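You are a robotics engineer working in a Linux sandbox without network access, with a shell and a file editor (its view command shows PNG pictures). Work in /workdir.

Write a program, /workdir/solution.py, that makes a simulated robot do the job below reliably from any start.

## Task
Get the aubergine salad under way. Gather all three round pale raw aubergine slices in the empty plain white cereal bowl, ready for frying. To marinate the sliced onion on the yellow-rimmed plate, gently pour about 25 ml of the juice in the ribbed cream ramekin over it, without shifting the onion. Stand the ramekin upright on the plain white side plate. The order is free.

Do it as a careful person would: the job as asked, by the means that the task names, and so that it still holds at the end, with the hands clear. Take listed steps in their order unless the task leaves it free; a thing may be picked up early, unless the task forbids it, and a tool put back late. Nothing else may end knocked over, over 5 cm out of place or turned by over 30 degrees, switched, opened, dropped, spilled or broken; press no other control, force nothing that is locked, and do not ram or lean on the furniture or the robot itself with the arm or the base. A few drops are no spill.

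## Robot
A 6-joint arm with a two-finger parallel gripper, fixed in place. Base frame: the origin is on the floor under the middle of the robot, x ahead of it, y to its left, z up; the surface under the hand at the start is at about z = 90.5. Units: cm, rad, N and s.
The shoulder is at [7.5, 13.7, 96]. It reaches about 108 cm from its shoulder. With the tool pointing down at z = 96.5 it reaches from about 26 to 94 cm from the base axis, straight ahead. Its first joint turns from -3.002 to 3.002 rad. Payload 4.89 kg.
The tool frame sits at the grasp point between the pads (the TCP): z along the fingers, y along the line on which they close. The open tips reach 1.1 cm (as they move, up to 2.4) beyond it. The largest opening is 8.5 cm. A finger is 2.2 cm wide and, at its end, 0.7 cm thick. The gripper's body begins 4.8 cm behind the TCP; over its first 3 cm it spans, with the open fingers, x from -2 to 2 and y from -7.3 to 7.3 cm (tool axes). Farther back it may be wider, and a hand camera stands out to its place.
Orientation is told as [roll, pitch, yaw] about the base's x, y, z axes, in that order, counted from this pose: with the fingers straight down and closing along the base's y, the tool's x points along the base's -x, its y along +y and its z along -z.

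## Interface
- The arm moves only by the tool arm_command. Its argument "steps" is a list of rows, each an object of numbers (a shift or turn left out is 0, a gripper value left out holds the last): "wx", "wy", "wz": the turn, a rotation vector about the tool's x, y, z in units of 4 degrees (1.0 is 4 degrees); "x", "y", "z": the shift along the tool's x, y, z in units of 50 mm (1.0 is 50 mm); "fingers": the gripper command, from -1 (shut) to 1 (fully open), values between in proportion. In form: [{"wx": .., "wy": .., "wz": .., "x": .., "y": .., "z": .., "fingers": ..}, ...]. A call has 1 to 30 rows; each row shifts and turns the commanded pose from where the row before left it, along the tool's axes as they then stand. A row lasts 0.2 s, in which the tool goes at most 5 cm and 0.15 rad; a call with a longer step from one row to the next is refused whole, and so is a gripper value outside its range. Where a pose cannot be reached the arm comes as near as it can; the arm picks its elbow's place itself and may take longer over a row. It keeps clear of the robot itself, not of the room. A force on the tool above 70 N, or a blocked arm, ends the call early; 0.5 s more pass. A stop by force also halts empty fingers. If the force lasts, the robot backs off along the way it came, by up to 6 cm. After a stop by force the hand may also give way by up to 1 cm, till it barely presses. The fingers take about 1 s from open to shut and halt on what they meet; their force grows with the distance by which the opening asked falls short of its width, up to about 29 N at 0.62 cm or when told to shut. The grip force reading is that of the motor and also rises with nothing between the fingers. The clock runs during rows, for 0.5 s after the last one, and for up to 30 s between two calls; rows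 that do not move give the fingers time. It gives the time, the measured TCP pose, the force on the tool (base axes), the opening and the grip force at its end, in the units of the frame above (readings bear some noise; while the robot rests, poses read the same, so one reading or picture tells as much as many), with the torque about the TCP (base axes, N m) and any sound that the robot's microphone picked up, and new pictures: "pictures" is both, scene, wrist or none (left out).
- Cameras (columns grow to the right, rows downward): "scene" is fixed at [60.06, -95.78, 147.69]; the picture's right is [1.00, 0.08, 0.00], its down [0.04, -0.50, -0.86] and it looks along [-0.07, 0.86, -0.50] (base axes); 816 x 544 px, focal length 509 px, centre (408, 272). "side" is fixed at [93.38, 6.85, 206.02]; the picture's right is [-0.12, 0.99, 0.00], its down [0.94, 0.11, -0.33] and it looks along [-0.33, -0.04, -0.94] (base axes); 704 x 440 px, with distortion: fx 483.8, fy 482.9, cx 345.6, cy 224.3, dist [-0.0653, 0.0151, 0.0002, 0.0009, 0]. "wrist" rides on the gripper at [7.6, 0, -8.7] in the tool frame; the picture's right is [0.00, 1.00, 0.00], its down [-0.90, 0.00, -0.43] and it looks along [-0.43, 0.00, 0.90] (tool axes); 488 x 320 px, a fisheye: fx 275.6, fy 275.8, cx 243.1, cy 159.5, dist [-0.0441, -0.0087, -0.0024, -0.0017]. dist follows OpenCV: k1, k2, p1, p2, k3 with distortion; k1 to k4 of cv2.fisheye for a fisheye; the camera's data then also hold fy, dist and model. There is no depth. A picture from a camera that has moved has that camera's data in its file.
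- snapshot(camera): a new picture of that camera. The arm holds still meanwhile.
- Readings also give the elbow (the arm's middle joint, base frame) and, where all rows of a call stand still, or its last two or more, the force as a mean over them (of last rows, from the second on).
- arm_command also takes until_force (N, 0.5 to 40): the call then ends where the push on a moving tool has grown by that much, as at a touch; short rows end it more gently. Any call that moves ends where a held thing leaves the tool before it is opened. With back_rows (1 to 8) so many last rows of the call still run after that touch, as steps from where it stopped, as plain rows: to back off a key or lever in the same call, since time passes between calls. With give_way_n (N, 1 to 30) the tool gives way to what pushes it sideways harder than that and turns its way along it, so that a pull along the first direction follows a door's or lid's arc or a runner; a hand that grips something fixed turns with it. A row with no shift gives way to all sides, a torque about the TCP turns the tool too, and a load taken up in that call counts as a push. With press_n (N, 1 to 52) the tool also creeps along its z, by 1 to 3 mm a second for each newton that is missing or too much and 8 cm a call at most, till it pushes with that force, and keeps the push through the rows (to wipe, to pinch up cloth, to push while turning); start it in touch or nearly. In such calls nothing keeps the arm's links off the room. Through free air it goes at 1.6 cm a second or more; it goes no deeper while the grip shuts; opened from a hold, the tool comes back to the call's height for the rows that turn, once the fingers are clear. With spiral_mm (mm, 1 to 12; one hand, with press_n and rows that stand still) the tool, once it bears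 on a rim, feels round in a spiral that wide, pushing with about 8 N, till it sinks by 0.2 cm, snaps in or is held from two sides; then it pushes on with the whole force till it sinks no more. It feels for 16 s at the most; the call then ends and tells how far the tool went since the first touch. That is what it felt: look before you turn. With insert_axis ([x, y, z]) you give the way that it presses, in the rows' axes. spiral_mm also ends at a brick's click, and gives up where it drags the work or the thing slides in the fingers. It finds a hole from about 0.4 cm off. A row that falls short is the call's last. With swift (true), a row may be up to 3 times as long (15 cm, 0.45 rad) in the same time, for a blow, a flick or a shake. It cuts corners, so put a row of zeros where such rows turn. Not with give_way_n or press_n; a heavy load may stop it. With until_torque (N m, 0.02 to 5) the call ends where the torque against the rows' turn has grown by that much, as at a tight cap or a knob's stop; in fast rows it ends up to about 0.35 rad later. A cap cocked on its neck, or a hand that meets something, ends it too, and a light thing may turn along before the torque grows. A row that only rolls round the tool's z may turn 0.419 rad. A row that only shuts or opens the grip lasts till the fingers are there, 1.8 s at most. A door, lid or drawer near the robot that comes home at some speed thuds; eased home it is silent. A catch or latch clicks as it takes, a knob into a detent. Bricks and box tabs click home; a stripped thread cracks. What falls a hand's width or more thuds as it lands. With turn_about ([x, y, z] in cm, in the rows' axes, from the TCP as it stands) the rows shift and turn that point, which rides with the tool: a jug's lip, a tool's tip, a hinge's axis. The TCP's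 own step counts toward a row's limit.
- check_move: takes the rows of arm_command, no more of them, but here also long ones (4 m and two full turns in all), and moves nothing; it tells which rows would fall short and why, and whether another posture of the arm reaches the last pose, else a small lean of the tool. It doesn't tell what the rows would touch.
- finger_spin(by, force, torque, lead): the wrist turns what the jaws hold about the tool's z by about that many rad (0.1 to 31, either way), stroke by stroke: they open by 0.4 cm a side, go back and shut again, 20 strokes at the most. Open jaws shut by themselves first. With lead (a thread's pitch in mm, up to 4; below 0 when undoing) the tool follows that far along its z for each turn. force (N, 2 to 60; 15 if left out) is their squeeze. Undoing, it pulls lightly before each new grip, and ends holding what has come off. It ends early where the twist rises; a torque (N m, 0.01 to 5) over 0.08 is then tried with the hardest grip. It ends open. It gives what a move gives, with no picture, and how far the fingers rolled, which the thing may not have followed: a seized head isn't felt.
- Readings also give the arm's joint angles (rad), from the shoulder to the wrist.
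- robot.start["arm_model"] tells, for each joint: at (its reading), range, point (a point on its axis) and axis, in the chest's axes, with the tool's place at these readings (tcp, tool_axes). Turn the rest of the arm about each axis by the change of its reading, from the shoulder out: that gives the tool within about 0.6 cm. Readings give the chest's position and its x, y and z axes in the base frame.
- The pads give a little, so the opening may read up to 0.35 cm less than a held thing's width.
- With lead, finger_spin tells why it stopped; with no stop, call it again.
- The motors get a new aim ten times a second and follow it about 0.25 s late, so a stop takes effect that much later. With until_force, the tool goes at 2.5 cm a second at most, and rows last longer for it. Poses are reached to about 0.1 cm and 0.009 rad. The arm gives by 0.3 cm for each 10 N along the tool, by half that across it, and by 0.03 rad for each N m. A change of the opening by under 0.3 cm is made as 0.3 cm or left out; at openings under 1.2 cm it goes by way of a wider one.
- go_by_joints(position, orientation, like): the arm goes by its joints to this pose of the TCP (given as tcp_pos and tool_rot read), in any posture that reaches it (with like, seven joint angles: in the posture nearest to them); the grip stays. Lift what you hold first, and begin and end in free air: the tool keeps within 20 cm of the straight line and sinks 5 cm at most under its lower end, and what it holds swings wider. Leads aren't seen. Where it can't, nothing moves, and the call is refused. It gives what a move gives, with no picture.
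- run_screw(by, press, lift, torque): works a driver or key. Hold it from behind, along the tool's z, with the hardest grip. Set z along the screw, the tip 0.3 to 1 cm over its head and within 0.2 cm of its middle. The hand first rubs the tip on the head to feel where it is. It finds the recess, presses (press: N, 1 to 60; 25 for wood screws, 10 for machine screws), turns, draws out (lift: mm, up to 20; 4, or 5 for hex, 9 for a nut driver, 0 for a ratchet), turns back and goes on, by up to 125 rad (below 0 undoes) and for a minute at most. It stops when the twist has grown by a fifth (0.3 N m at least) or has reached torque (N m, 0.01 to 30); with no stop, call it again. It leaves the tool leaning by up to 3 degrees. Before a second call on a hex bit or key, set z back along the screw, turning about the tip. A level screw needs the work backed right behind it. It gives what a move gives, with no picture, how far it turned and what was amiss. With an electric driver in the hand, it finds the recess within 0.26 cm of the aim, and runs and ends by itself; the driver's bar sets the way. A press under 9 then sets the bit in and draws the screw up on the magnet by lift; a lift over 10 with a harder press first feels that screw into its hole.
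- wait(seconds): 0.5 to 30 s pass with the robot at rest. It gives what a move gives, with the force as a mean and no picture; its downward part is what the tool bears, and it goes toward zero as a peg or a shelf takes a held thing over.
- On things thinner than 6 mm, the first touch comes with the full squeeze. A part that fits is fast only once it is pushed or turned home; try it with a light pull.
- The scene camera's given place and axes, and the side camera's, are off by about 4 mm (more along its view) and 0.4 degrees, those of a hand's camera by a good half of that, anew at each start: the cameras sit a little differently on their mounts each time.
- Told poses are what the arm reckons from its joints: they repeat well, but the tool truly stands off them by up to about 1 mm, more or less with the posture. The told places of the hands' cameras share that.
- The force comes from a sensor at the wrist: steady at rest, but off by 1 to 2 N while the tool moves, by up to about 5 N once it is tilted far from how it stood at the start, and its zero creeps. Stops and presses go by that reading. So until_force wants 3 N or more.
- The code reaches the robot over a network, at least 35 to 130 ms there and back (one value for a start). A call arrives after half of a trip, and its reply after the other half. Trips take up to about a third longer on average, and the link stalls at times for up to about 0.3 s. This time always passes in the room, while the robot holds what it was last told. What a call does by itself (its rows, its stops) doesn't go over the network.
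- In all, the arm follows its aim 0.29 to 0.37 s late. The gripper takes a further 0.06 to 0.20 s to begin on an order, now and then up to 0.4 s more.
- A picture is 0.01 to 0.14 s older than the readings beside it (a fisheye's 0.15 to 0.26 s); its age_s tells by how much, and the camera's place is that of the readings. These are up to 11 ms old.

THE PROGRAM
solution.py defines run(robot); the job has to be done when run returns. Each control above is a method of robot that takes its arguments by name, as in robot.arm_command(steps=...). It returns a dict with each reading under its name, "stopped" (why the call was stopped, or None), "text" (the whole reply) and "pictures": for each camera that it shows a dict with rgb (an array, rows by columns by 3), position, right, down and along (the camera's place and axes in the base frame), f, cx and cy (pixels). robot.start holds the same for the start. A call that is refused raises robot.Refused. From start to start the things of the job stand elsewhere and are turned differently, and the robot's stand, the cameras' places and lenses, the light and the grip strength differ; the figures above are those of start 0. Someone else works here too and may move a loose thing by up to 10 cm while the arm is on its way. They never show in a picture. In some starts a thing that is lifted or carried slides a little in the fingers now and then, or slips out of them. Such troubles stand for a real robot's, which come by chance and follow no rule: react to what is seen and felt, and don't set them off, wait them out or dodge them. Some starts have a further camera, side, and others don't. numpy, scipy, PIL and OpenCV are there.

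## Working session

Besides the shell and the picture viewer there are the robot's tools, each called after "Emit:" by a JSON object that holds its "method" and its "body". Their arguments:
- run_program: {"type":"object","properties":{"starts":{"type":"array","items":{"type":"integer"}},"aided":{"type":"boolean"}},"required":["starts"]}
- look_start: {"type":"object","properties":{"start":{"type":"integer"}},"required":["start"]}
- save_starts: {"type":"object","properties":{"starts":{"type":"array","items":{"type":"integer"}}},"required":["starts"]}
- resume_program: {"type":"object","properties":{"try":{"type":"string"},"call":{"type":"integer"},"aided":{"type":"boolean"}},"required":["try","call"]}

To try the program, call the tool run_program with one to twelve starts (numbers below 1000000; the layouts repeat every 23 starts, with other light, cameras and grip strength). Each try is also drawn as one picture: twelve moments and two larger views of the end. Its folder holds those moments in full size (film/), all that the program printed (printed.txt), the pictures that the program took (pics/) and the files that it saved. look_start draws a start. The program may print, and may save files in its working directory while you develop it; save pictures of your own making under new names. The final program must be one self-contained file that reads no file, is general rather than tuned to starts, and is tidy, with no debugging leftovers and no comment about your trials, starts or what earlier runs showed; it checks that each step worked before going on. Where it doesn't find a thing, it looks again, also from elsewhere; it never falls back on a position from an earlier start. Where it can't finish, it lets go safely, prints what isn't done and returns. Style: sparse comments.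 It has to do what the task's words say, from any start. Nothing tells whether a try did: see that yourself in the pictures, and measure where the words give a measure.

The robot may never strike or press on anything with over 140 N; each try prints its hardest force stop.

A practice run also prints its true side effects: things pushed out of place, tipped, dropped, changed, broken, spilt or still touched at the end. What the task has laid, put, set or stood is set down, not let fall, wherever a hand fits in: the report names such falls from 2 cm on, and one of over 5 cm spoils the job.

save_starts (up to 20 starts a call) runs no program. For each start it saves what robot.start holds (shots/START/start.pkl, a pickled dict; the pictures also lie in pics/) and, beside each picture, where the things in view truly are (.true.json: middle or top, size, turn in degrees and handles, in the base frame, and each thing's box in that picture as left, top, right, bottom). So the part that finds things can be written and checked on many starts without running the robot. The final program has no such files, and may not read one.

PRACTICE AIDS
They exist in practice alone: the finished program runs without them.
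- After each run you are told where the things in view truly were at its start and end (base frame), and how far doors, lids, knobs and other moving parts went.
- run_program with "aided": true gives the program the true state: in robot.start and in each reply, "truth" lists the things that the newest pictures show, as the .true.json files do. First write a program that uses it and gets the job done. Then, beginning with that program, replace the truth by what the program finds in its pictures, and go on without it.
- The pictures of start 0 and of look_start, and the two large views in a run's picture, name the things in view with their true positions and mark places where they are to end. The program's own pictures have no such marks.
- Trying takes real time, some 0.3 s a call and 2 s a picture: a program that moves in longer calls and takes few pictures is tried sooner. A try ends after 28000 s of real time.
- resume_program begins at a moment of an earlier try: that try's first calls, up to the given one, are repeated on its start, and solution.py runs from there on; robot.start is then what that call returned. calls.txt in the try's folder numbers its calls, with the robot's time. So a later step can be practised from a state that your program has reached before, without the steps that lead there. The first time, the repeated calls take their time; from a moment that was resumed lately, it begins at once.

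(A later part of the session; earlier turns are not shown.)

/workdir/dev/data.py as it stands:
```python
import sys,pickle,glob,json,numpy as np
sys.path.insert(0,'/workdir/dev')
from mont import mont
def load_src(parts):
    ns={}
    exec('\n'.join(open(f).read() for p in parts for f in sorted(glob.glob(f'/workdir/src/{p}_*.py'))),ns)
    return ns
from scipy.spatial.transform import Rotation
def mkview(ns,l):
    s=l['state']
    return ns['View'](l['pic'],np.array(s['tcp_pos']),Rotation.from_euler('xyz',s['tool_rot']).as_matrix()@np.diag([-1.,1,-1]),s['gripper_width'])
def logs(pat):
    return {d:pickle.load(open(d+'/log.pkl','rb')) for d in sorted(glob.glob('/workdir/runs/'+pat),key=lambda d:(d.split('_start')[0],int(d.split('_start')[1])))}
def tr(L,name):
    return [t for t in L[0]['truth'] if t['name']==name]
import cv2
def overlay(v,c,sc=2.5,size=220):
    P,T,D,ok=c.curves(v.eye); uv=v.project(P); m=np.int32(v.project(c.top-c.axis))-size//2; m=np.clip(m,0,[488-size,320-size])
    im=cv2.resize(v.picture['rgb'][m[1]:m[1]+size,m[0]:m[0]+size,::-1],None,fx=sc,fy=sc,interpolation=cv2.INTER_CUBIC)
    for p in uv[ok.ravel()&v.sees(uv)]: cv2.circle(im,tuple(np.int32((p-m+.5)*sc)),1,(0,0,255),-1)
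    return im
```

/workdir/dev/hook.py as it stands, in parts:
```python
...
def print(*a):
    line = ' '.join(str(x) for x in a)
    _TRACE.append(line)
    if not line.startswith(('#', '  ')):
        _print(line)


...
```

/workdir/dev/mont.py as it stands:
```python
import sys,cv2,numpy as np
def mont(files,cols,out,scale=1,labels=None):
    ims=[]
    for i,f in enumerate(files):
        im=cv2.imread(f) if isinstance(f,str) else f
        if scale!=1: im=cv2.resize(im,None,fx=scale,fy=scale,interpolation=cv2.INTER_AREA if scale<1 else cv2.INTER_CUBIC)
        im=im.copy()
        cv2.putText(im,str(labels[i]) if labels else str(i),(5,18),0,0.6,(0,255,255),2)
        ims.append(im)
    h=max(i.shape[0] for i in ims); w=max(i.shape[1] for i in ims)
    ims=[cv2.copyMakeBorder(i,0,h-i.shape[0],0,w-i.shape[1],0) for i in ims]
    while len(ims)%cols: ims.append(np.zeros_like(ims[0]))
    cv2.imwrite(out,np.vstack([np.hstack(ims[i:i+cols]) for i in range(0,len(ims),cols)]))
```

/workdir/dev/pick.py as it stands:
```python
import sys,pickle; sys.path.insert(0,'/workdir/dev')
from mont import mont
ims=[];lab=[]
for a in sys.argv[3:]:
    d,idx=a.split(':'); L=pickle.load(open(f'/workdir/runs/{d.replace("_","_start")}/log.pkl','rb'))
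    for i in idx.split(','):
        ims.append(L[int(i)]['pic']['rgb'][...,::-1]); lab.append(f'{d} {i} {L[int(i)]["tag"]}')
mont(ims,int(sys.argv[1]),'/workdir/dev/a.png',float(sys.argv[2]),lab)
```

Emit:
{"method": "run_program", "body": {"starts": [0,2,4,6,7,8,9,10,12,13,17,18], "aided": true}}

```text
start 0: the program ran to its end; ended at 230 s after 132 calls; force stops 0; side effects: chilli slice tipped; onion layer tipped; picture: runs/008_start0/film.png
truly, at the start (base frame, cm): raw aubergine slice middle [46.2, 21.0, 90.8], turned 56.0 degrees; cereal bowl middle [52.8, 42.7, 93.9], turned -66.0 degrees; raw aubergine slice middle [64.9, 11.7, 90.8], turned -143.0 degrees; raw aubergine slice middle [46.7, 6.7, 90.8], turned -112.0 degrees; ramekin middle [58.5, 21.8, 92.8], turned 179.0 degrees; yellow-rimmed plate middle [82.8, 2.8, 91.8], turned -90.0 degrees; side plate middle [54.1, -40.0, 91.5], turned 138.0 degrees
truly, at the end (base frame, cm): raw aubergine slice middle [52.9, 42.7, 92.1], turned 54.0 degrees; cereal bowl middle [52.8, 42.7, 93.9], turned -66.0 degrees; raw aubergine slice middle [52.8, 42.6, 92.7], turned -145.0 degrees; raw aubergine slice middle [52.9, 42.7, 91.6], turned -114.0 degrees; ramekin middle [54.0, -40.0, 93.4], turned 180.0 degrees; yellow-rimmed plate middle [82.8, 2.8, 91.8], turned -90.0 degrees; side plate middle [54.1, -40.0, 91.5], turned 138.0 degrees
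truly, parts that move: top drawer slides from 0 (shut) to 475 (open) mm: 0 at the start, 0 to 0 on the way, 0 at the end
3 slices laid in the bowl, 23.2 ml of juice poured.

start 2: the program ran to its end; ended at 273 s after 153 calls; force stops 0; side effects: none; picture: runs/008_start2/film.png
truly, at the start (base frame, cm): raw aubergine slice middle [47.7, 7.6, 90.8], turned 119.0 degrees; cereal bowl middle [48.1, 57.0, 93.9], turned 175.0 degrees; raw aubergine slice middle [55.8, 11.5, 90.8], turned -129.0 degrees; raw aubergine slice middle [44.9, 32.0, 90.8], turned -30.0 degrees; ramekin middle [63.3, -6.8, 92.8], turned -105.0 degrees; yellow-rimmed plate middle [82.8, 2.8, 91.8], turned -90.0 degrees; side plate middle [53.8, -28.6, 91.5], turned 113.0 degrees; inner onion layer middle [77.5, 0.1, 92.0], turned -48.0 degrees; outer onion layer middle [78.1, 3.9, 92.0], turned 100.0 degrees; outer onion layer middle [77.0, 1.7, 91.5], turned -35.0 degrees; middle onion layer middle [77.7, 0.1, 91.9], turned -48.0 degrees; outer onion layer middle [78.0, 0.2, 91.9], turned -48.0 degrees; outer onion layer middle [78.6, -2.0, 91.5], turned 126.0 degrees; red onion piece middle [79.3, 5.5, 92.1], turned -123.0 degrees; inner onion layer middle [79.9, 6.8, 92.1], turned -47.0 degrees; outer onion layer middle [80.4, -0.7, 92.1], turned 41.0 degrees
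truly, at the end (base frame, cm): raw aubergine slice middle [48.1, 56.8, 92.7], turned 117.0 degrees; cereal bowl middle [48.1, 57.0, 93.9], turned 175.0 degrees; raw aubergine slice middle [48.2, 57.1, 92.1], turned -133.0 degrees; raw aubergine slice middle [48.3, 56.9, 91.6], turned -32.0 degrees; ramekin middle [53.9, -28.8, 93.4], turned -104.0 degrees; yellow-rimmed plate middle [82.8, 2.8, 91.8], turned -90.0 degrees; side plate middle [53.8, -28.6, 91.5], turned 113.0 degrees
truly, parts that move: top drawer slides from 0 (shut) to 475 (open) mm: 0 at the start, 0 to 0 on the way, 0 at the end; second drawer slides from 0 (shut) to 475 (open) mm: 0 at the start, 0 to 0 on the way, 0 at the end
3 slices laid in the bowl, 24.9 ml of juice poured.

start 4: the program ran to its end; ended at 227 s after 131 calls; force stops 0; side effects: none; picture: runs/008_start4/film.png
truly, at the start (base frame, cm): raw aubergine slice middle [60.6, 12.9, 90.8], turned -79.0 degrees; cereal bowl middle [58.7, 35.8, 93.9], turned 4.0 degrees; raw aubergine slice middle [44.4, 6.0, 90.8], turned 2.0 degrees; raw aubergine slice middle [62.5, 21.8, 90.8], turned 124.0 degrees; ramekin middle [55.4, 2.2, 92.8], turned -38.0 degrees; yellow-rimmed plate middle [82.8, 2.8, 91.8], turned -90.0 degrees; side plate middle [49.8, -33.0, 91.5], turned -94.0 degrees; teaspoon middle [80.0, -26.5, 91.2], turned 3.0 degrees; tongs middle [83.7, -32.6, 92.0], turned -2.0 degrees
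truly, at the end (base frame, cm): raw aubergine slice middle [58.5, 35.4, 92.1], turned -81.0 degrees; cereal bowl middle [58.7, 35.8, 93.9], turned 4.0 degrees; raw aubergine slice middle [59.1, 35.7, 92.7], turned 1.0 degrees; raw aubergine slice middle [58.7, 35.4, 91.6], turned 122.0 degrees; ramekin middle [49.7, -33.1, 93.4], turned -27.0 degrees; yellow-rimmed plate middle [82.8, 2.8, 91.8], turned -90.0 degrees; side plate middle [49.8, -33.0, 91.5], turned -94.0 degrees
3 slices laid in the bowl, 27.8 ml of juice poured.

start 6: the program ran to its end; ended at 226 s after 131 calls; force stops 0; side effects: none; picture: runs/008_start6/film.png
truly, at the start (base frame, cm): raw aubergine slice middle [60.1, 22.4, 90.8], turned 72.0 degrees; cereal bowl middle [52.6, 43.8, 93.9], turned 160.0 degrees; raw aubergine slice middle [67.4, 23.3, 90.8], turned -2.0 degrees; raw aubergine slice middle [45.5, 23.0, 90.8], turned -70.0 degrees; ramekin middle [58.5, 0.2, 92.8], turned 2.0 degrees; yellow-rimmed plate middle [82.8, -2.2, 91.8], turned -90.0 degrees; side plate middle [55.7, -20.6, 91.5], turned -88.0 degrees; outer onion layer middle [78.1, -1.1, 92.0], turned 100.0 degrees; outer onion layer middle [77.0, -3.3, 91.5], turned -35.0 degrees; middle onion layer middle [77.7, -4.9, 91.9], turned -48.0 degrees; outer onion layer middle [78.0, -4.8, 91.9], turned -48.0 degrees; red onion piece middle [79.3, 0.5, 92.1], turned -123.0 degrees; inner onion layer middle [79.9, 1.7, 92.1], turned -48.0 degrees; middle onion layer middle [80.0, 1.8, 92.1], turned -47.0 degrees; outer onion layer middle [80.2, 1.9, 92.2], turned -47.0 degrees; inner onion layer middle [81.2, -2.5, 92.8], turned -64.0 degrees
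truly, at the end (base frame, cm): raw aubergine slice middle [52.8, 43.6, 91.6], turned 70.0 degrees; cereal bowl middle [52.6, 43.8, 93.9], turned 160.0 degrees; raw aubergine slice middle [52.5, 43.5, 92.7], turned -5.0 degrees; raw aubergine slice middle [52.2, 43.6, 92.1], turned -72.0 degrees; ramekin middle [55.6, -20.6, 93.4], turned 0.0 degrees; yellow-rimmed plate middle [82.8, -2.2, 91.8], turned -90.0 degrees; side plate middle [55.7, -20.6, 91.5], turned -88.0 degrees
truly, parts that move: top drawer slides from 0 (shut) to 475 (open) mm: 0 at the start, 0 to 0 on the way, 0 at the end; second drawer slides from 0 (shut) to 475 (open) mm: 0 at the start, 0 to 0 on the way, 0 at the end
3 slices laid in the bowl, 26.3 ml of juice poured.

start 7: the program ran to its end; ended at 294 s after 177 calls; force stops 0; side effects: none; picture: runs/008_start7/film.png
truly, at the start (base frame, cm): raw aubergine slice middle [60.6, 24.3, 90.8], turned -64.0 degrees; cereal bowl middle [58.3, 46.6, 93.9], turned 172.0 degrees; raw aubergine slice middle [45.0, 25.1, 90.8], turned -100.0 degrees; raw aubergine slice middle [48.3, 33.5, 90.8], turned -95.0 degrees; ramekin middle [52.0, 9.2, 92.8], turned -151.0 degrees; yellow-rimmed plate middle [77.8, 7.8, 91.8], turned -90.0 degrees; side plate middle [51.5, -35.3, 91.5], turned 165.0 degrees
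truly, at the end (base frame, cm): raw aubergine slice middle [58.2, 46.7, 91.6], turned -66.0 degrees; cereal bowl middle [58.3, 46.6, 93.9], turned 172.0 degrees; raw aubergine slice middle [58.3, 46.5, 92.1], turned -103.0 degrees; raw aubergine slice middle [58.4, 46.6, 92.7], turned -95.0 degrees; ramekin middle [51.5, -35.3, 93.4], turned -156.0 degrees; yellow-rimmed plate middle [77.8, 7.8, 91.8], turned -90.0 degrees; side plate middle [51.5, -35.3, 91.5], turned 165.0 degrees; tongs middle [78.7, -27.6, 92.0], turned -2.0 degrees; teaspoon middle [75.0, -21.5, 91.2], turned 3.0 degrees
truly, parts that move: top drawer slides from 0 (shut) to 475 (open) mm: 0 at the start, 0 to 0 on the way, 0 at the end
A slice: it is not where it was; looking again.
The ramekin: it slipped out of the fingers; looking again.
The ramekin slid in the fingers; taking it anew.
3 slices laid in the bowl, 26.9 ml of juice poured.

start 8: the program ran to its end; ended at 275 s after 153 calls; force stops 0; side effects: none; picture: runs/008_start8/film.png
truly, at the start (base frame, cm): raw aubergine slice middle [49.2, 35.3, 90.8], turned 42.0 degrees; cereal bowl middle [65.9, 43.9, 93.9], turned 47.0 degrees; raw aubergine slice middle [46.1, 0.0, 90.8], turned 142.0 degrees; raw aubergine slice middle [48.3, 11.2, 90.8], turned 17.0 degrees; ramekin middle [59.2, -1.6, 92.8], turned -122.0 degrees; yellow-rimmed plate middle [82.8, 2.8, 91.8], turned -90.0 degrees; side plate middle [56.9, -38.0, 91.5], turned 167.0 degrees
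truly, at the end (base frame, cm): raw aubergine slice middle [65.7, 43.7, 91.6], turned 41.0 degrees; cereal bowl middle [65.9, 43.9, 93.9], turned 47.0 degrees; raw aubergine slice middle [65.7, 44.1, 92.7], turned 139.0 degrees; raw aubergine slice middle [65.7, 43.9, 92.1], turned 15.0 degrees; ramekin middle [56.8, -37.9, 93.4], turned -120.0 degrees; yellow-rimmed plate middle [82.8, 2.8, 91.8], turned -90.0 degrees; side plate middle [56.9, -38.0, 91.5], turned 167.0 degrees
truly, parts that move: top drawer slides from 0 (shut) to 475 (open) mm: 0 at the start, 0 to 0 on the way, 0 at the end
3 slices laid in the bowl, 24.8 ml of juice poured.

start 9: the program ran to its end; ended at 234 s after 131 calls; force stops 0; side effects: none; picture: runs/008_start9/film.png
truly, at the start (base frame, cm): raw aubergine slice middle [40.9, 29.3, 90.8], turned 76.0 degrees; cereal bowl middle [45.2, 45.4, 93.9], turned -8.0 degrees; raw aubergine slice middle [57.3, 18.7, 90.8], turned 101.0 degrees; raw aubergine slice middle [59.7, 39.8, 90.8], turned -63.0 degrees; ramekin middle [45.3, 5.8, 92.8], turned 48.0 degrees; yellow-rimmed plate middle [77.8, 7.8, 91.8], turned -90.0 degrees; side plate middle [50.5, -27.4, 91.5], turned 84.0 degrees
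truly, at the end (base frame, cm): raw aubergine slice middle [45.1, 44.8, 92.1], turned 74.0 degrees; cereal bowl middle [45.2, 45.4, 93.9], turned -8.0 degrees; raw aubergine slice middle [44.9, 45.5, 92.7], turned 98.0 degrees; raw aubergine slice middle [44.9, 45.5, 91.6], turned -66.0 degrees; ramekin middle [50.4, -27.3, 93.4], turned 52.0 degrees; yellow-rimmed plate middle [77.8, 7.8, 91.8], turned -90.0 degrees; side plate middle [50.5, -27.4, 91.5], turned 84.0 degrees; tongs middle [78.6, -27.6, 92.0], turned -2.0 degrees; teaspoon middle [75.0, -21.5, 91.2], turned 3.0 degrees
3 slices laid in the bowl, 27.1 ml of juice poured.

start 10: the program ran to its end; ended at 279 s after 154 calls; force stops 0; side effects: raw brinjal broken; picture: runs/008_start10/film.png
truly, at the start (base frame, cm): raw aubergine slice middle [54.6, 16.8, 90.8], turned 175.0 degrees; cereal bowl middle [47.1, 44.0, 93.9], turned 132.0 degrees; raw aubergine slice middle [50.2, 8.8, 90.8], turned -133.0 degrees; raw aubergine slice middle [43.8, 18.1, 90.8], turned 121.0 degrees; ramekin middle [47.2, -19.2, 92.8], turned -80.0 degrees; yellow-rimmed plate middle [77.8, -2.2, 91.8], turned -90.0 degrees; side plate middle [50.2, -38.4, 91.5], turned 167.0 degrees; outer onion layer middle [73.1, -1.1, 92.0], turned 100.0 degrees; outer onion layer middle [72.0, -3.3, 91.5], turned -35.0 degrees; outer onion layer middle [73.0, -4.8, 91.9], turned -48.0 degrees; red onion piece middle [74.3, 0.5, 92.1], turned -123.0 degrees; onion heart middle [74.6, 1.7, 92.0], turned -48.0 degrees; inner onion layer middle [74.9, 1.8, 92.1], turned -47.0 degrees; middle onion layer middle [75.0, 1.8, 92.1], turned -47.0 degrees; outer onion layer middle [75.2, 1.9, 92.2],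 turned -47.0 degrees; inner onion layer middle [76.2, -2.5, 92.8], turned -64.0 degrees
truly, at the end (base frame, cm): raw aubergine slice middle [47.2, 43.9, 91.6], turned 173.0 degrees; cereal bowl middle [47.1, 44.0, 93.9], turned 132.0 degrees; raw aubergine slice middle [47.3, 44.0, 92.7], turned -135.0 degrees; raw aubergine slice middle [47.2, 43.9, 92.1], turned 119.0 degrees; ramekin middle [50.1, -38.4, 93.4], turned -77.0 degrees; yellow-rimmed plate middle [77.8, -2.2, 91.8], turned -90.0 degrees; side plate middle [50.2, -38.4, 91.5], turned 167.0 degrees; teaspoon middle [75.0, -31.5, 91.2], turned 3.0 degrees; tongs middle [78.7, -37.6, 92.0], turned -2.0 degrees
3 slices laid in the bowl, 25.2 ml of juice poured.

start 12: the program ran to its end; ended at 219 s after 134 calls; force stops 0; side effects: none; picture: runs/008_start12/film.png
truly, at the start (base frame, cm): raw aubergine slice middle [60.6, 16.2, 90.8], turned 105.0 degrees; cereal bowl middle [67.1, 38.0, 93.9], turned 54.0 degrees; raw aubergine slice middle [50.4, 24.8, 90.8], turned -86.0 degrees; raw aubergine slice middle [51.4, 0.9, 90.8], turned 158.0 degrees; ramekin middle [69.3, -9.2, 92.8], turned 74.0 degrees; yellow-rimmed plate middle [87.8, -2.2, 91.8], turned -90.0 degrees; side plate middle [61.2, -34.3, 91.5], turned 78.0 degrees
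truly, at the end (base frame, cm): raw aubergine slice middle [67.3, 38.2, 92.7], turned 104.0 degrees; cereal bowl middle [67.1, 38.0, 93.9], turned 54.0 degrees; raw aubergine slice middle [67.2, 38.3, 92.1], turned -87.0 degrees; raw aubergine slice middle [67.1, 38.1, 91.6], turned 155.0 degrees; ramekin middle [61.1, -34.3, 93.4], turned 74.0 degrees; yellow-rimmed plate middle [87.8, -2.2, 91.8], turned -90.0 degrees; side plate middle [61.2, -34.3, 91.5], turned 78.0 degrees
truly, parts that move: top drawer slides from 0 (shut) to 475 (open) mm: 0 at the start, 0 to 0 on the way, 0 at the end
3 slices laid in the bowl, 24.3 ml of juice poured.

start 13: the program ran to its end; ended at 257 s after 146 calls; force stops 0; side effects: none; picture: runs/008_start13/film.png
truly, at the start (base frame, cm): raw aubergine slice middle [50.7, 10.1, 90.8], turned 44.0 degrees; cereal bowl middle [59.4, 45.9, 93.9], turned -38.0 degrees; raw aubergine slice middle [68.6, 26.6, 90.8], turned 51.0 degrees; raw aubergine slice middle [58.5, 18.5, 90.8], turned -179.0 degrees; ramekin middle [50.3, -0.2, 92.8], turned -179.0 degrees; yellow-rimmed plate middle [87.8, 2.8, 91.8], turned -90.0 degrees; side plate middle [59.5, -35.0, 91.5], turned -105.0 degrees
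truly, at the end (base frame, cm): raw aubergine slice middle [59.6, 45.9, 92.7], turned 48.0 degrees; cereal bowl middle [59.4, 45.9, 93.9], turned -38.0 degrees; raw aubergine slice middle [59.6, 45.9, 91.6], turned 48.0 degrees; raw aubergine slice middle [59.6, 45.9, 92.1], turned 179.0 degrees; ramekin middle [59.4, -35.0, 93.4], turned -177.0 degrees; yellow-rimmed plate middle [87.8, 2.8, 91.8], turned -90.0 degrees; side plate middle [59.5, -35.0, 91.5], turned -105.0 degrees
A slice: it is not where it was; looking again.
3 slices laid in the bowl, 23.3 ml of juice poured.

start 17: the program ran to its end; ended at 343 s after 185 calls; force stops 0; side effects: none; picture: runs/008_start17/film.png
truly, at the start (base frame, cm): raw aubergine slice middle [70.8, 27.3, 90.8], turned -83.0 degrees; cereal bowl middle [62.4, 53.5, 93.9], turned -65.0 degrees; raw aubergine slice middle [49.6, 11.1, 90.8], turned 18.0 degrees; raw aubergine slice middle [52.8, -1.5, 90.8], turned 112.0 degrees; ramekin middle [68.5, 9.0, 92.8], turned -129.0 degrees; yellow-rimmed plate middle [87.8, 2.8, 91.8], turned -90.0 degrees; side plate middle [58.8, -38.8, 91.5], turned 154.0 degrees
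truly, at the end (base frame, cm): raw aubergine slice middle [62.1, 53.5, 91.6], turned -80.0 degrees; cereal bowl middle [62.4, 53.5, 93.9], turned -65.0 degrees; raw aubergine slice middle [62.5, 53.0, 92.1], turned 14.0 degrees; raw aubergine slice middle [62.0, 53.4, 92.7], turned 109.0 degrees; ramekin middle [58.7, -38.7, 93.4], turned -133.0 degrees; yellow-rimmed plate middle [87.8, 2.8, 91.8], turned -90.0 degrees; side plate middle [58.8, -38.8, 91.5], turned 154.0 degrees
truly, parts that move: top drawer slides from 0 (shut) to 475 (open) mm: 0 at the start, 0 to 0 on the way, 0 at the end; second drawer slides from 0 (shut) to 475 (open) mm: 0 at the start, 0 to 0 on the way, 0 at the end
A slice: it is not where it was; looking again.
A slice: it slipped out of the fingers; looking again.
3 slices laid in the bowl, 26.7 ml of juice poured.

start 18: the program ran to its end; ended at 283 s after 164 calls; force stops 0; side effects: onion heart tipped; onion layer tipped; onion layer tipped; onion layer tipped; onion heart tipped; onion layer tipped; picture: runs/008_start18/film.png
truly, at the start (base frame, cm): raw aubergine slice middle [69.4, 20.3, 90.8], turned -78.0 degrees; cereal bowl middle [60.8, 47.5, 93.9], turned -40.0 degrees; raw aubergine slice middle [62.9, -12.2, 90.8], turned 54.0 degrees; raw aubergine slice middle [49.7, 9.6, 90.8], turned 130.0 degrees; ramekin middle [52.5, -6.0, 92.8], turned -79.0 degrees; yellow-rimmed plate middle [87.8, -2.2, 91.8], turned -90.0 degrees; side plate middle [58.2, -30.1, 91.5], turned -16.0 degrees
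truly, at the end (base frame, cm): raw aubergine slice middle [60.9, 47.4, 91.6], turned -78.0 degrees; cereal bowl middle [60.8, 47.5, 93.9], turned -40.0 degrees; raw aubergine slice middle [60.8, 47.6, 92.7], turned 54.0 degrees; raw aubergine slice middle [60.9, 47.5, 92.1], turned 128.0 degrees; ramekin middle [58.2, -30.1, 93.4], turned -77.0 degrees; yellow-rimmed plate middle [87.8, -2.2, 91.8], turned -90.0 degrees; side plate middle [58.2, -30.1, 91.5], turned -16.0 degrees
truly, parts that move: top drawer slides from 0 (shut) to 475 (open) mm: 0 at the start, 0 to 0 on the way, 0 at the end; second drawer slides from 0 (shut) to 475 (open) mm: 0 at the start, 0 to 0 on the way, 0 at the end
A slice: it is not between the fingers; looking again.
3 slices laid in the bowl, 22.8 ml of juice poured.
```

```bash
cd /workdir; ls runs/008_start10; echo; grep -h "take_slice n3\|lay_slice n.*STOP" runs/008_start10/trace.txt | sed 's/STOP.*//' | cut -c1-150; echo; for s in 0 2 4 6 7 8 9 10 12 13 17 18; do echo -n "$s maxgrip slices: "; grep "slice" runs/008_start$s/trace.txt | grep -o " g[0-9.]*" | tr -d ' g' | sort -n | tail -3 | tr '\n' ' '; echo -n " | ramekin: "; grep "tip " runs/008_start$s/trace.txt | grep -o " g[0-9.]*" | head -1; done
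cd dev; cat > onion.py <<'E'
from data import *
np.set_printoptions(linewidth=200,precision=2,suppress=True)
for pat in sys.argv[1:]:
  for d,L in logs(pat).items():
    print(d)
    tracks=[]
    for i,l in enumerate(L):
        for t in l['truth']:
            if 'onion' in t['name'] or 'chilli' in t['name'] or 'brinjal' in t['name']:
                c=np.array(t['centre']); 
                cand=[k for k in tracks if k[0]['name']==t['name'] and k[0]['size']==t['size'] or (k[0]['name']==t['name'] and np.linalg.norm(np.array(k[-1]['centre'])-c)<0.5)]
                cand=[k for k in cand if k[-1]['i']!=i and np.linalg.norm(np.array(k[-1]['centre'])-c)<2.0]
                t=dict(t,i=i,t=l['state']['time_s'],tag=l['tag'])
                if cand: min(cand,key=lambda k:np.linalg.norm(np.array(k[-1]['centre'])-c)).append(t)
                else: tracks.append([t])
    for k in tracks:
        mv=np.linalg.norm(np.array(k[-1]['centre'])-k[0]['centre']); dt=abs(k[-1].get('tilt',0)-k[0].get('tilt',0))
        if mv>0.35 or dt>6:
            ch=[k[0]]+[b for a,b in zip(k,k[1:]) if np.linalg.norm(np.array(a['centre'])-b['centre'])>0.15 or abs(a.get('tilt',0)-b.get('tilt',0))>3]
            print('  ',k[0]['name'],' -> '.join(f"[{t['t']:.0f}s {t['tag']} {t['centre']} tilt{t.get('tilt')}]" for t in ch))
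    print('  tracks',len(tracks), 'pour at', [l['state']['time_s'] for l in L if l['tag']=='pour'])
E
python3 onion.py 008_start0 008_start18 008_start10
```

```text
calls.txt
film
film.png
log.pkl
pics
printed.txt
solution.py
trace.txt

#19 t29.7 take_slice n3 p[54.45, 16.77, 92.79] r[0.0, 0.0, -0.21] F[0.8, 0.3, 1.4] w3.92 g5.1  
#27 t46.4 lay_slice n16 p[47.06, 43.9, 93.58] r[-0.001, 0.0, -0.21] F[0.2, -0.3, 0.7] w3.92 g5.7 
#42 t68.4 take_slice n3 p[43.66, 18.26, 92.91] r[-0.003, -0.008, -1.053] F[0.3, -0.3, 0.5] w3.95 g0.9 
#43 t69.7 take_slice n3 p[43.65, 18.27, 92.93] r[-0.003, -0.008, -1.053] F[0.2, 0.0, 1.3] w3.53 g4.9  
#51 t85.8 lay_slice n24 p[47.04, 44.02, 94.25] r[-0.003, -0.008, -1.053] F[1.1, 0.4, 1.4] w3.53 g4.7 
#66 t108.3 take_slice n3 p[50.06, 8.59, 92.86] r[0.0, 0.0, 0.726] F[0.4, 0.5, 0.8] w3.92 g5.1  
#74 t125.3 lay_slice n30 p[47.18, 43.81, 94.73] r[-0.002, 0.0, 0.726] F[0.0, 0.2, 1.5] w3.92 g5.6 

0 maxgrip slices: 5.4 5.5 5.5  | ramekin:  g28.2
2 maxgrip slices: 6.6 6.8 6.9  | ramekin:  g40.0
4 maxgrip slices: 5.3 5.4 5.5  | ramekin:  g39.4
6 maxgrip slices: 5.0 5.0 5.1  | ramekin:  g21.8
7 maxgrip slices: 5.2 5.2 5.4  | ramekin:  g27.9
8 maxgrip slices: 4.6 4.7 4.8  | ramekin:  g26.2
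9 maxgrip slices: 7.2 7.2 7.3  | ramekin:  g41.4
10 maxgrip slices: 5.7 5.7 5.7  | ramekin:  g31.6
12 maxgrip slices: 5.0 5.2 5.5  | ramekin:  g22.9
13 maxgrip slices: 4.6 4.6 4.7  | ramekin:  g22.1
17 maxgrip slices: 4.8 4.8 5.2  | ramekin:  g29.8
18 maxgrip slices: 4.7 4.7 5.0  | ramekin:  g23.6
/workdir/runs/008_start0
  tracks 31 pour at [163.7, 169.6, 174.3]
/workdir/runs/008_start18Traceback (most recent call last):
  File "/workdir/dev/onion.py", line 11, in <module>
    cand=[k for k in tracks if k[0]['name']==t['name'] and k[0]['size']==t['size'] or (k[0]['name']==t['name'] and np.linalg.norm(np.array(k[-1]['centre'])-c)<0.5)]
                                                           ~~~~^^^^^^^^
KeyError: 'size'
```

```bash
cd /workdir; sed -n '/^#34 /,/^#55 /p' runs/008_start10/trace.txt | sed 's/STOP.*/STOP/' | cut -c1-150; sed -n '/^#16 /,/^#20 /p' runs/008_start10/trace.txt | cut -c1-150; cd dev; python3 pick.py 3 1 008_10:4,5,6,8,9,10; python3 - <<'E'
import pickle
L=pickle.load(open('/workdir/runs/008_start10/log.pkl','rb'))
for i in (4,5,7,8,9,10): print(i,L[i]['tag'],[t for t in L[i]['truth'] if 'slice' in t['name'] or 'brinjal' in t['name']])
L=pickle.load(open('/workdir/runs/008_start18/log.pkl','rb'))
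print([l for l in L if l['tag']=='pour'][0]['truth'][:5])
E
```

```text
#16 pic 4 take_slice>look>look
#17 t25.7 take_slice n2 p[54.42, 16.65, 93.93] r[0.0, 0.0, -0.21] F[0.2, -0.2, 0.0] w5.63 g0.1  
#18 t28.0 take_slice n8 p[54.45, 16.77, 92.77] r[0.0, 0.0, -0.21] F[0.6, 0.5, 1.0] w5.63 g0.0  
#19 t29.7 take_slice n3 p[54.45, 16.77, 92.79] r[0.0, 0.0, -0.21] F[0.8, 0.3, 1.4] w3.92 g5.1  
#20 t31.4 take_slice n5 p[54.42, 16.78, 94.86] r[0.0, 0.0, -0.21] F[0.5, 0.2, -0.8] w3.92 g5.5  
4 take_slice [{'name': 'raw aubergine slice', 'centre': [54.6, 16.8, 90.8], 'size': [5.2, 4.2, 0.6], 'yaw': 175.0, 'tilt': 0, 'foot_top_z': [90.5, 91.1]}, {'name': 'raw aubergine slice', 'centre': [50.2, 8.8, 90.8], 'size': [5.2, 4.1, 0.6], 'yaw': -133.0, 'tilt': 0, 'foot_top_z': [90.5, 91.1]}, {'name': 'raw aubergine slice', 'centre': [43.8, 18.1, 90.8], 'size': [5.1, 4.1, 0.6], 'yaw': 121.0, 'tilt': 0, 'foot_top_z': [90.5, 91.1]}, {'name': 'fried aubergine slice', 'centre': [74.0, 16.6, 92.3], 'size': [2.1, 1.6, 0.5], 'yaw': -44.0, 'tilt': 27, 'foot_top_z': [91.6, 93.1]}, {'name': 'fried aubergine slice', 'centre': [74.0, 15.3, 92.0], 'size': [2.7, 1.6, 0.4], 'yaw': -73.0, 'tilt': 33, 'foot_top_z': [91.2, 92.7]}, {'name': 'fried aubergine slice', 'centre': [74.7, 15.5, 93.4], 'size': [2.0, 1.7, 0.5], 'yaw': -90.0, 'tilt': 15, 'foot_top_z': [92.8, 94.0]}, {'name': 'fried aubergine slice', 'centre': [75.0, 18.7, 93.0], 'size': [3.6, 2.6, 1.0], 'yaw': 167.0, 'tilt': 19, 'foot_top_z': [91.8, 94.2]}, {'name': 'fried aubergine slice', 'centre': [74.8, 21.5, 93.3], 'size': [3.2, 3.0, 0.9], 'yaw': -52.0, 'tilt': 33, 'foot_top_z': [91.9, 94.6]}, {'name': 'fried aubergine slice', 'centre': [76.2, 15.5, 93.6], 'size': [4.0, 2.6, 0.5], 'yaw': 171.0, 'tilt': 10, 'foot_top_z': [93.0, 94.2]}]
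5 hover [{'name': 'raw aubergine slice', 'centre': [47.1, 43.7, 99.1], 'size': [5.2, 4.2, 0.6], 'yaw': 174.0, 'tilt': 0, 'foot_top_z': [98.8, 99.4]}, {'name': 'raw aubergine slice', 'centre': [50.2, 8.8, 90.8], 'size': [5.2, 4.1, 0.6], 'yaw': -133.0, 'tilt': 0, 'foot_top_z': [90.5, 91.1]}, {'name': 'raw aubergine slice', 'centre': [43.8, 18.1, 90.8], 'size': [5.1, 4.1, 0.6], 'yaw': 121.0, 'tilt': 0, 'foot_top_z': [90.5, 91.1]}, {'name': 'fried aubergine slice', 'centre': [74.8, 21.5, 93.3], 'size': [3.2, 3.0, 0.9], 'yaw': -52.0, 'tilt': 33, 'foot_top_z': [91.9, 94.6]}, {'name': 'fried aubergine slice', 'centre': [75.0, 18.7, 93.0], 'size': [3.6, 2.6, 1.0], 'yaw': 167.0, 'tilt': 19, 'foot_top_z': [91.8, 94.2]}, {'name': 'fried aubergine slice', 'centre': [74.0, 16.6, 92.3], 'size': [2.1, 1.6, 0.5], 'yaw': -44.0, 'tilt': 27, 'foot_top_z': [91.6, 93.1]}]
7 take_slice [{'name': 'raw aubergine slice', 'centre': [47.2, 43.9, 91.6], 'size': [5.2, 4.2, 0.6], 'yaw': 173.0, 'tilt': 0, 'foot_top_z': [91.3, 91.9]}, {'name': 'raw aubergine slice', 'centre': [50.2, 8.8, 90.8], 'size': [5.2, 4.1, 0.6], 'yaw': -133.0, 'tilt': 0, 'foot_top_z': [90.5, 91.1]}, {'name': 'raw aubergine slice', 'centre': [43.8, 18.1, 90.8], 'size': [5.1, 4.1, 0.6], 'yaw': 121.0, 'tilt': 0, 'foot_top_z': [90.5, 91.1]}, {'name': 'fried aubergine slice', 'centre': [74.0, 16.6, 92.3], 'size': [2.1, 1.6, 0.5], 'yaw': -44.0, 'tilt': 27, 'foot_top_z': [91.6, 93.1]}, {'name': 'fried aubergine slice', 'centre': [74.0, 15.3, 92.0], 'size': [2.7, 1.6, 0.4], 'yaw': -73.0, 'tilt': 33, 'foot_top_z': [91.2, 92.7]}, {'name': 'fried aubergine slice', 'centre': [74.7, 15.5, 93.4], 'size': [2.0, 1.7, 0.5], 'yaw': -90.0, 'tilt': 15, 'foot_top_z': [92.8, 94.0]}, {'name': 'fried aubergine slice', 'centre': [74.8, 21.5, 93.3], 'size':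 [3.2, 3.0, 0.9], 'yaw': -52.0, 'tilt': 33, 'foot_top_z': [91.9, 94.6]}, {'name': 'fried aubergine slice', 'centre': [75.0, 18.7, 93.0], 'size': [3.6, 2.6, 1.0], 'yaw': 167.0, 'tilt': 19, 'foot_top_z': [91.8, 94.2]}, {'name': 'fried aubergine slice', 'centre': [76.2, 15.5, 93.6], 'size': [4.0, 2.6, 0.5], 'yaw': 171.0, 'tilt': 10, 'foot_top_z': [93.0, 94.2]}, {'name': 'fried aubergine slice', 'centre': [76.2, 15.7, 92.7], 'size': [3.0, 2.6, 0.6], 'yaw': -68.0, 'tilt': 18, 'foot_top_z': [92.0, 93.4]}]
8 take_slice [{'name': 'raw aubergine slice', 'centre': [47.2, 43.9, 91.6], 'size': [5.2, 4.2, 0.6], 'yaw': 173.0, 'tilt': 0, 'foot_top_z': [91.3, 91.9]}, {'name': 'raw aubergine slice', 'centre': [50.2, 8.8, 90.8], 'size': [5.2, 4.1, 0.6], 'yaw': -133.0, 'tilt': 0, 'foot_top_z': [90.5, 91.1]}, {'name': 'raw aubergine slice', 'centre': [43.8, 18.1, 90.8], 'size': [5.1, 4.1, 0.6], 'yaw': 121.0, 'tilt': 0, 'foot_top_z': [90.5, 91.1]}, {'name': 'fried aubergine slice', 'centre': [74.0, 16.6, 92.3], 'size': [2.1, 1.6, 0.5], 'yaw': -44.0, 'tilt': 27, 'foot_top_z': [91.6, 93.1]}, {'name': 'fried aubergine slice', 'centre': [74.0, 15.3, 92.0], 'size': [2.7, 1.6, 0.4], 'yaw': -73.0, 'tilt': 33, 'foot_top_z': [91.2, 92.7]}, {'name': 'fried aubergine slice', 'centre': [74.7, 15.5, 93.4], 'size': [2.0, 1.7, 0.5], 'yaw': -90.0, 'tilt': 15, 'foot_top_z': [92.8, 94.0]}, {'name': 'fried aubergine slice', 'centre': [74.8, 21.5, 93.3], 'size': [3.2, 3.0, 0.9], 'yaw': -52.0, 'tilt': 33, 'foot_top_z': [91.9, 94.6]}, {'name': 'fried aubergine slice', 'centre': [75.0, 18.7, 93.0], 'size': [3.6, 2.6, 1.0], 'yaw': 167.0, 'tilt': 19, 'foot_top_z': [91.8, 94.2]}, {'name': 'fried aubergine slice', 'centre': [76.2, 15.5, 93.6], 'size': [4.0, 2.6, 0.5], 'yaw': 171.0, 'tilt': 10, 'foot_top_z': [93.0, 94.2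]}]
9 hover [{'name': 'raw aubergine slice', 'centre': [47.2, 43.9, 91.6], 'size': [5.2, 4.2, 0.6], 'yaw': 173.0, 'tilt': 0, 'foot_top_z': [91.3, 91.9]}, {'name': 'raw aubergine slice', 'centre': [50.2, 8.8, 90.8], 'size': [5.2, 4.1, 0.6], 'yaw': -133.0, 'tilt': 0, 'foot_top_z': [90.5, 91.1]}, {'name': 'raw aubergine slice', 'centre': [47.1, 43.7, 99.0], 'size': [5.1, 4.1, 0.6], 'yaw': 119.0, 'tilt': 0, 'foot_top_z': [98.7, 99.3]}, {'name': 'fried aubergine slice', 'centre': [74.8, 21.5, 93.3], 'size': [3.2, 3.0, 0.9], 'yaw': -52.0, 'tilt': 33, 'foot_top_z': [91.9, 94.6]}, {'name': 'fried aubergine slice', 'centre': [75.0, 18.7, 93.0], 'size': [3.6, 2.6, 1.0], 'yaw': 167.0, 'tilt': 19, 'foot_top_z': [91.8, 94.2]}, {'name': 'fried aubergine slice', 'centre': [74.0, 16.6, 92.3], 'size': [2.1, 1.6, 0.5], 'yaw': -44.0, 'tilt': 27, 'foot_top_z': [91.6, 93.1]}]
10 lay_slice [{'name': 'raw aubergine slice', 'centre': [47.2, 43.9, 91.6], 'size': [5.2, 4.2, 0.6], 'yaw': 173.0, 'tilt': 0, 'foot_top_z': [91.3, 91.9]}, {'name': 'raw aubergine slice', 'centre': [50.2, 8.8, 90.8], 'size': [5.2, 4.1, 0.6], 'yaw': -133.0, 'tilt': 0, 'foot_top_z': [90.5, 91.1]}, {'name': 'raw aubergine slice', 'centre': [47.2, 43.9, 92.1], 'size': [5.1, 4.1, 0.6], 'yaw': 119.0, 'tilt': 0, 'foot_top_z': [91.9, 92.4]}, {'name': 'fried aubergine slice', 'centre': [74.8, 21.5, 93.3], 'size': [3.2, 3.0, 0.9], 'yaw': -52.0, 'tilt': 33, 'foot_top_z': [91.9, 94.6]}, {'name': 'fried aubergine slice', 'centre': [75.0, 18.7, 93.0], 'size': [3.6, 2.6, 1.0], 'yaw': 167.0, 'tilt': 19, 'foot_top_z': [91.8, 94.2]}, {'name': 'fried aubergine slice', 'centre': [74.0, 16.6, 92.3], 'size': [2.1, 1.6, 0.5], 'yaw': -44.0, 'tilt': 27, 'foot_top_z': [91.6, 93.1]}]
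[{'name': 'raw aubergine slice', 'centre': [60.9, 47.4, 91.6], 'size': [5.2, 4.2, 0.6], 'yaw': -78.0, 'tilt': 0, 'foot_top_z': [91.3, 91.9]}, {'name': 'cereal bowl', 'centre': [60.8, 47.5, 93.9], 'size': [15.0, 14.8, 6.8], 'yaw': -40.0, 'tilt': 0, 'foot_top_z': [90.5, 97.3]}, {'name': 'raw aubergine slice', 'centre': [60.8, 47.6, 92.7], 'size': [5.2, 4.1, 0.6], 'yaw': 54.0, 'tilt': 0, 'foot_top_z': [92.4, 93.0]}, {'name': 'raw aubergine slice', 'centre': [60.9, 47.5, 92.1], 'size': [5.1, 4.1, 0.6], 'yaw': 128.0, 'tilt': 0, 'foot_top_z': [91.8, 92.4]}, {'name': 'ramekin', 'centre': [86.8, 3.1, 99.0], 'size': [9.0, 8.8, 4.6], 'yaw': -75.0, 'tilt': 32, 'foot_top_z': [94.2, 103.8]}]
```

View /workdir/dev/a.png

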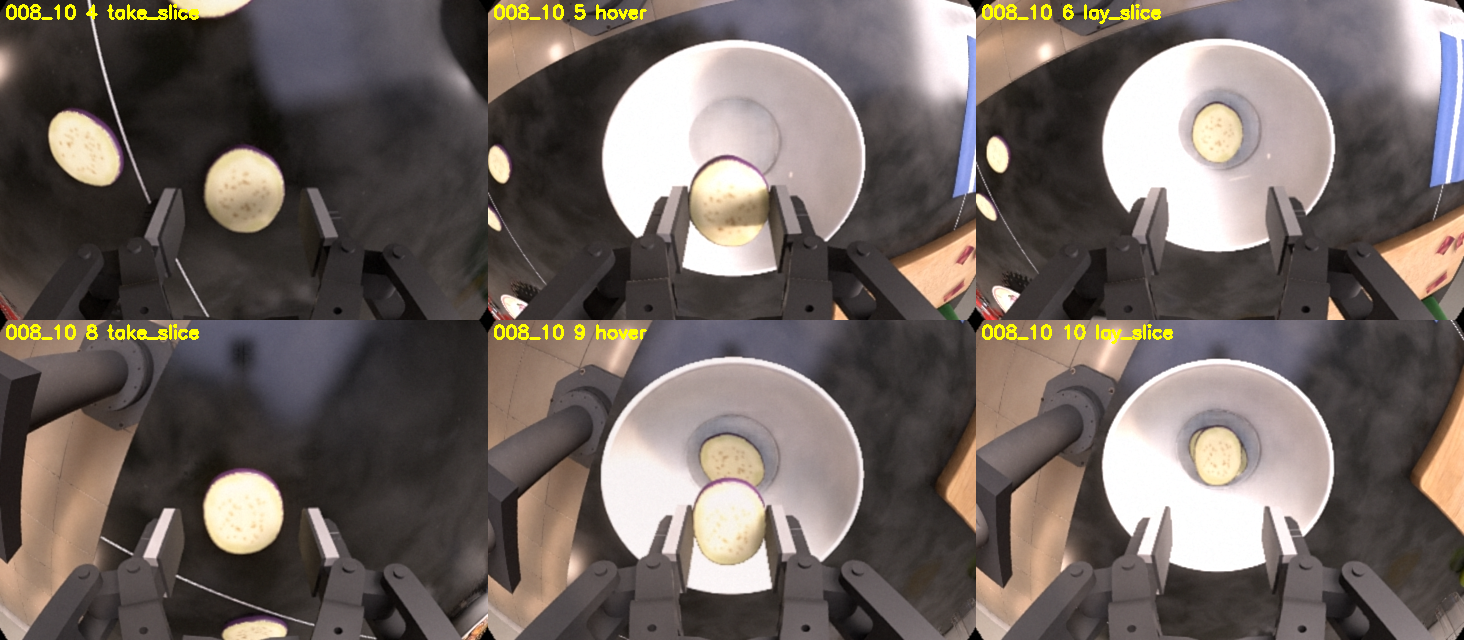

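```bash
cd /workdir; ls; ls src dev runs | head -120; wc -l src/*.py; cat build.sh
```

```text
build.sh
dev
pics
runs
shots
solution.py
src
start0
dev:
a.png
b.png
base.py
cam.py
cands.pkl
data.py
e1.py
e2.py
e3.py
e4.py
hook.py
mont.py
o6.txt
o7.txt
onion.py
pick.py
scene0.png
showlog.py
side0.png
side1.png
summ.py
t1.py
t10.py
t11.py
t12.py
t13.py
t14.py
t15.py
t16.py
t2.py
t3.py
t4.py
t5.py
t6.py
t7.py
t8.py
t9.py
wrist0.png
wrist1.png

runs:
003_start0
004_start0
005_start0
006_start1
006_start10
006_start11
006_start12
006_start2
006_start3
006_start4
006_start5
006_start6
006_start7
006_start8
006_start9
007_start0
007_start1
007_start2
007_start3
007_start5
007_start8
008_start0
008_start10
008_start12
008_start13
008_start17
008_start18
008_start2
008_start4
008_start6
008_start7
008_start8
008_start9

src:
a_head.py
b_view.py
c_find.py
d_cup.py
e_arm.py
f_job.py
   65 src/a_head.py
  128 src/b_view.py
   93 src/c_find.py
  122 src/d_cup.py
   86 src/e_arm.py
  451 src/f_job.py
  945 total
#!/bin/sh
cd /workdir
if [ "$1" = dev ]; then cat src/*.py dev/hook.py > solution.py; else cat src/*.py | grep -v '# DEV$' > solution.py; fi
python3 -c "import ast;ast.parse(open('solution.py').read())" && wc -l solution.py
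```

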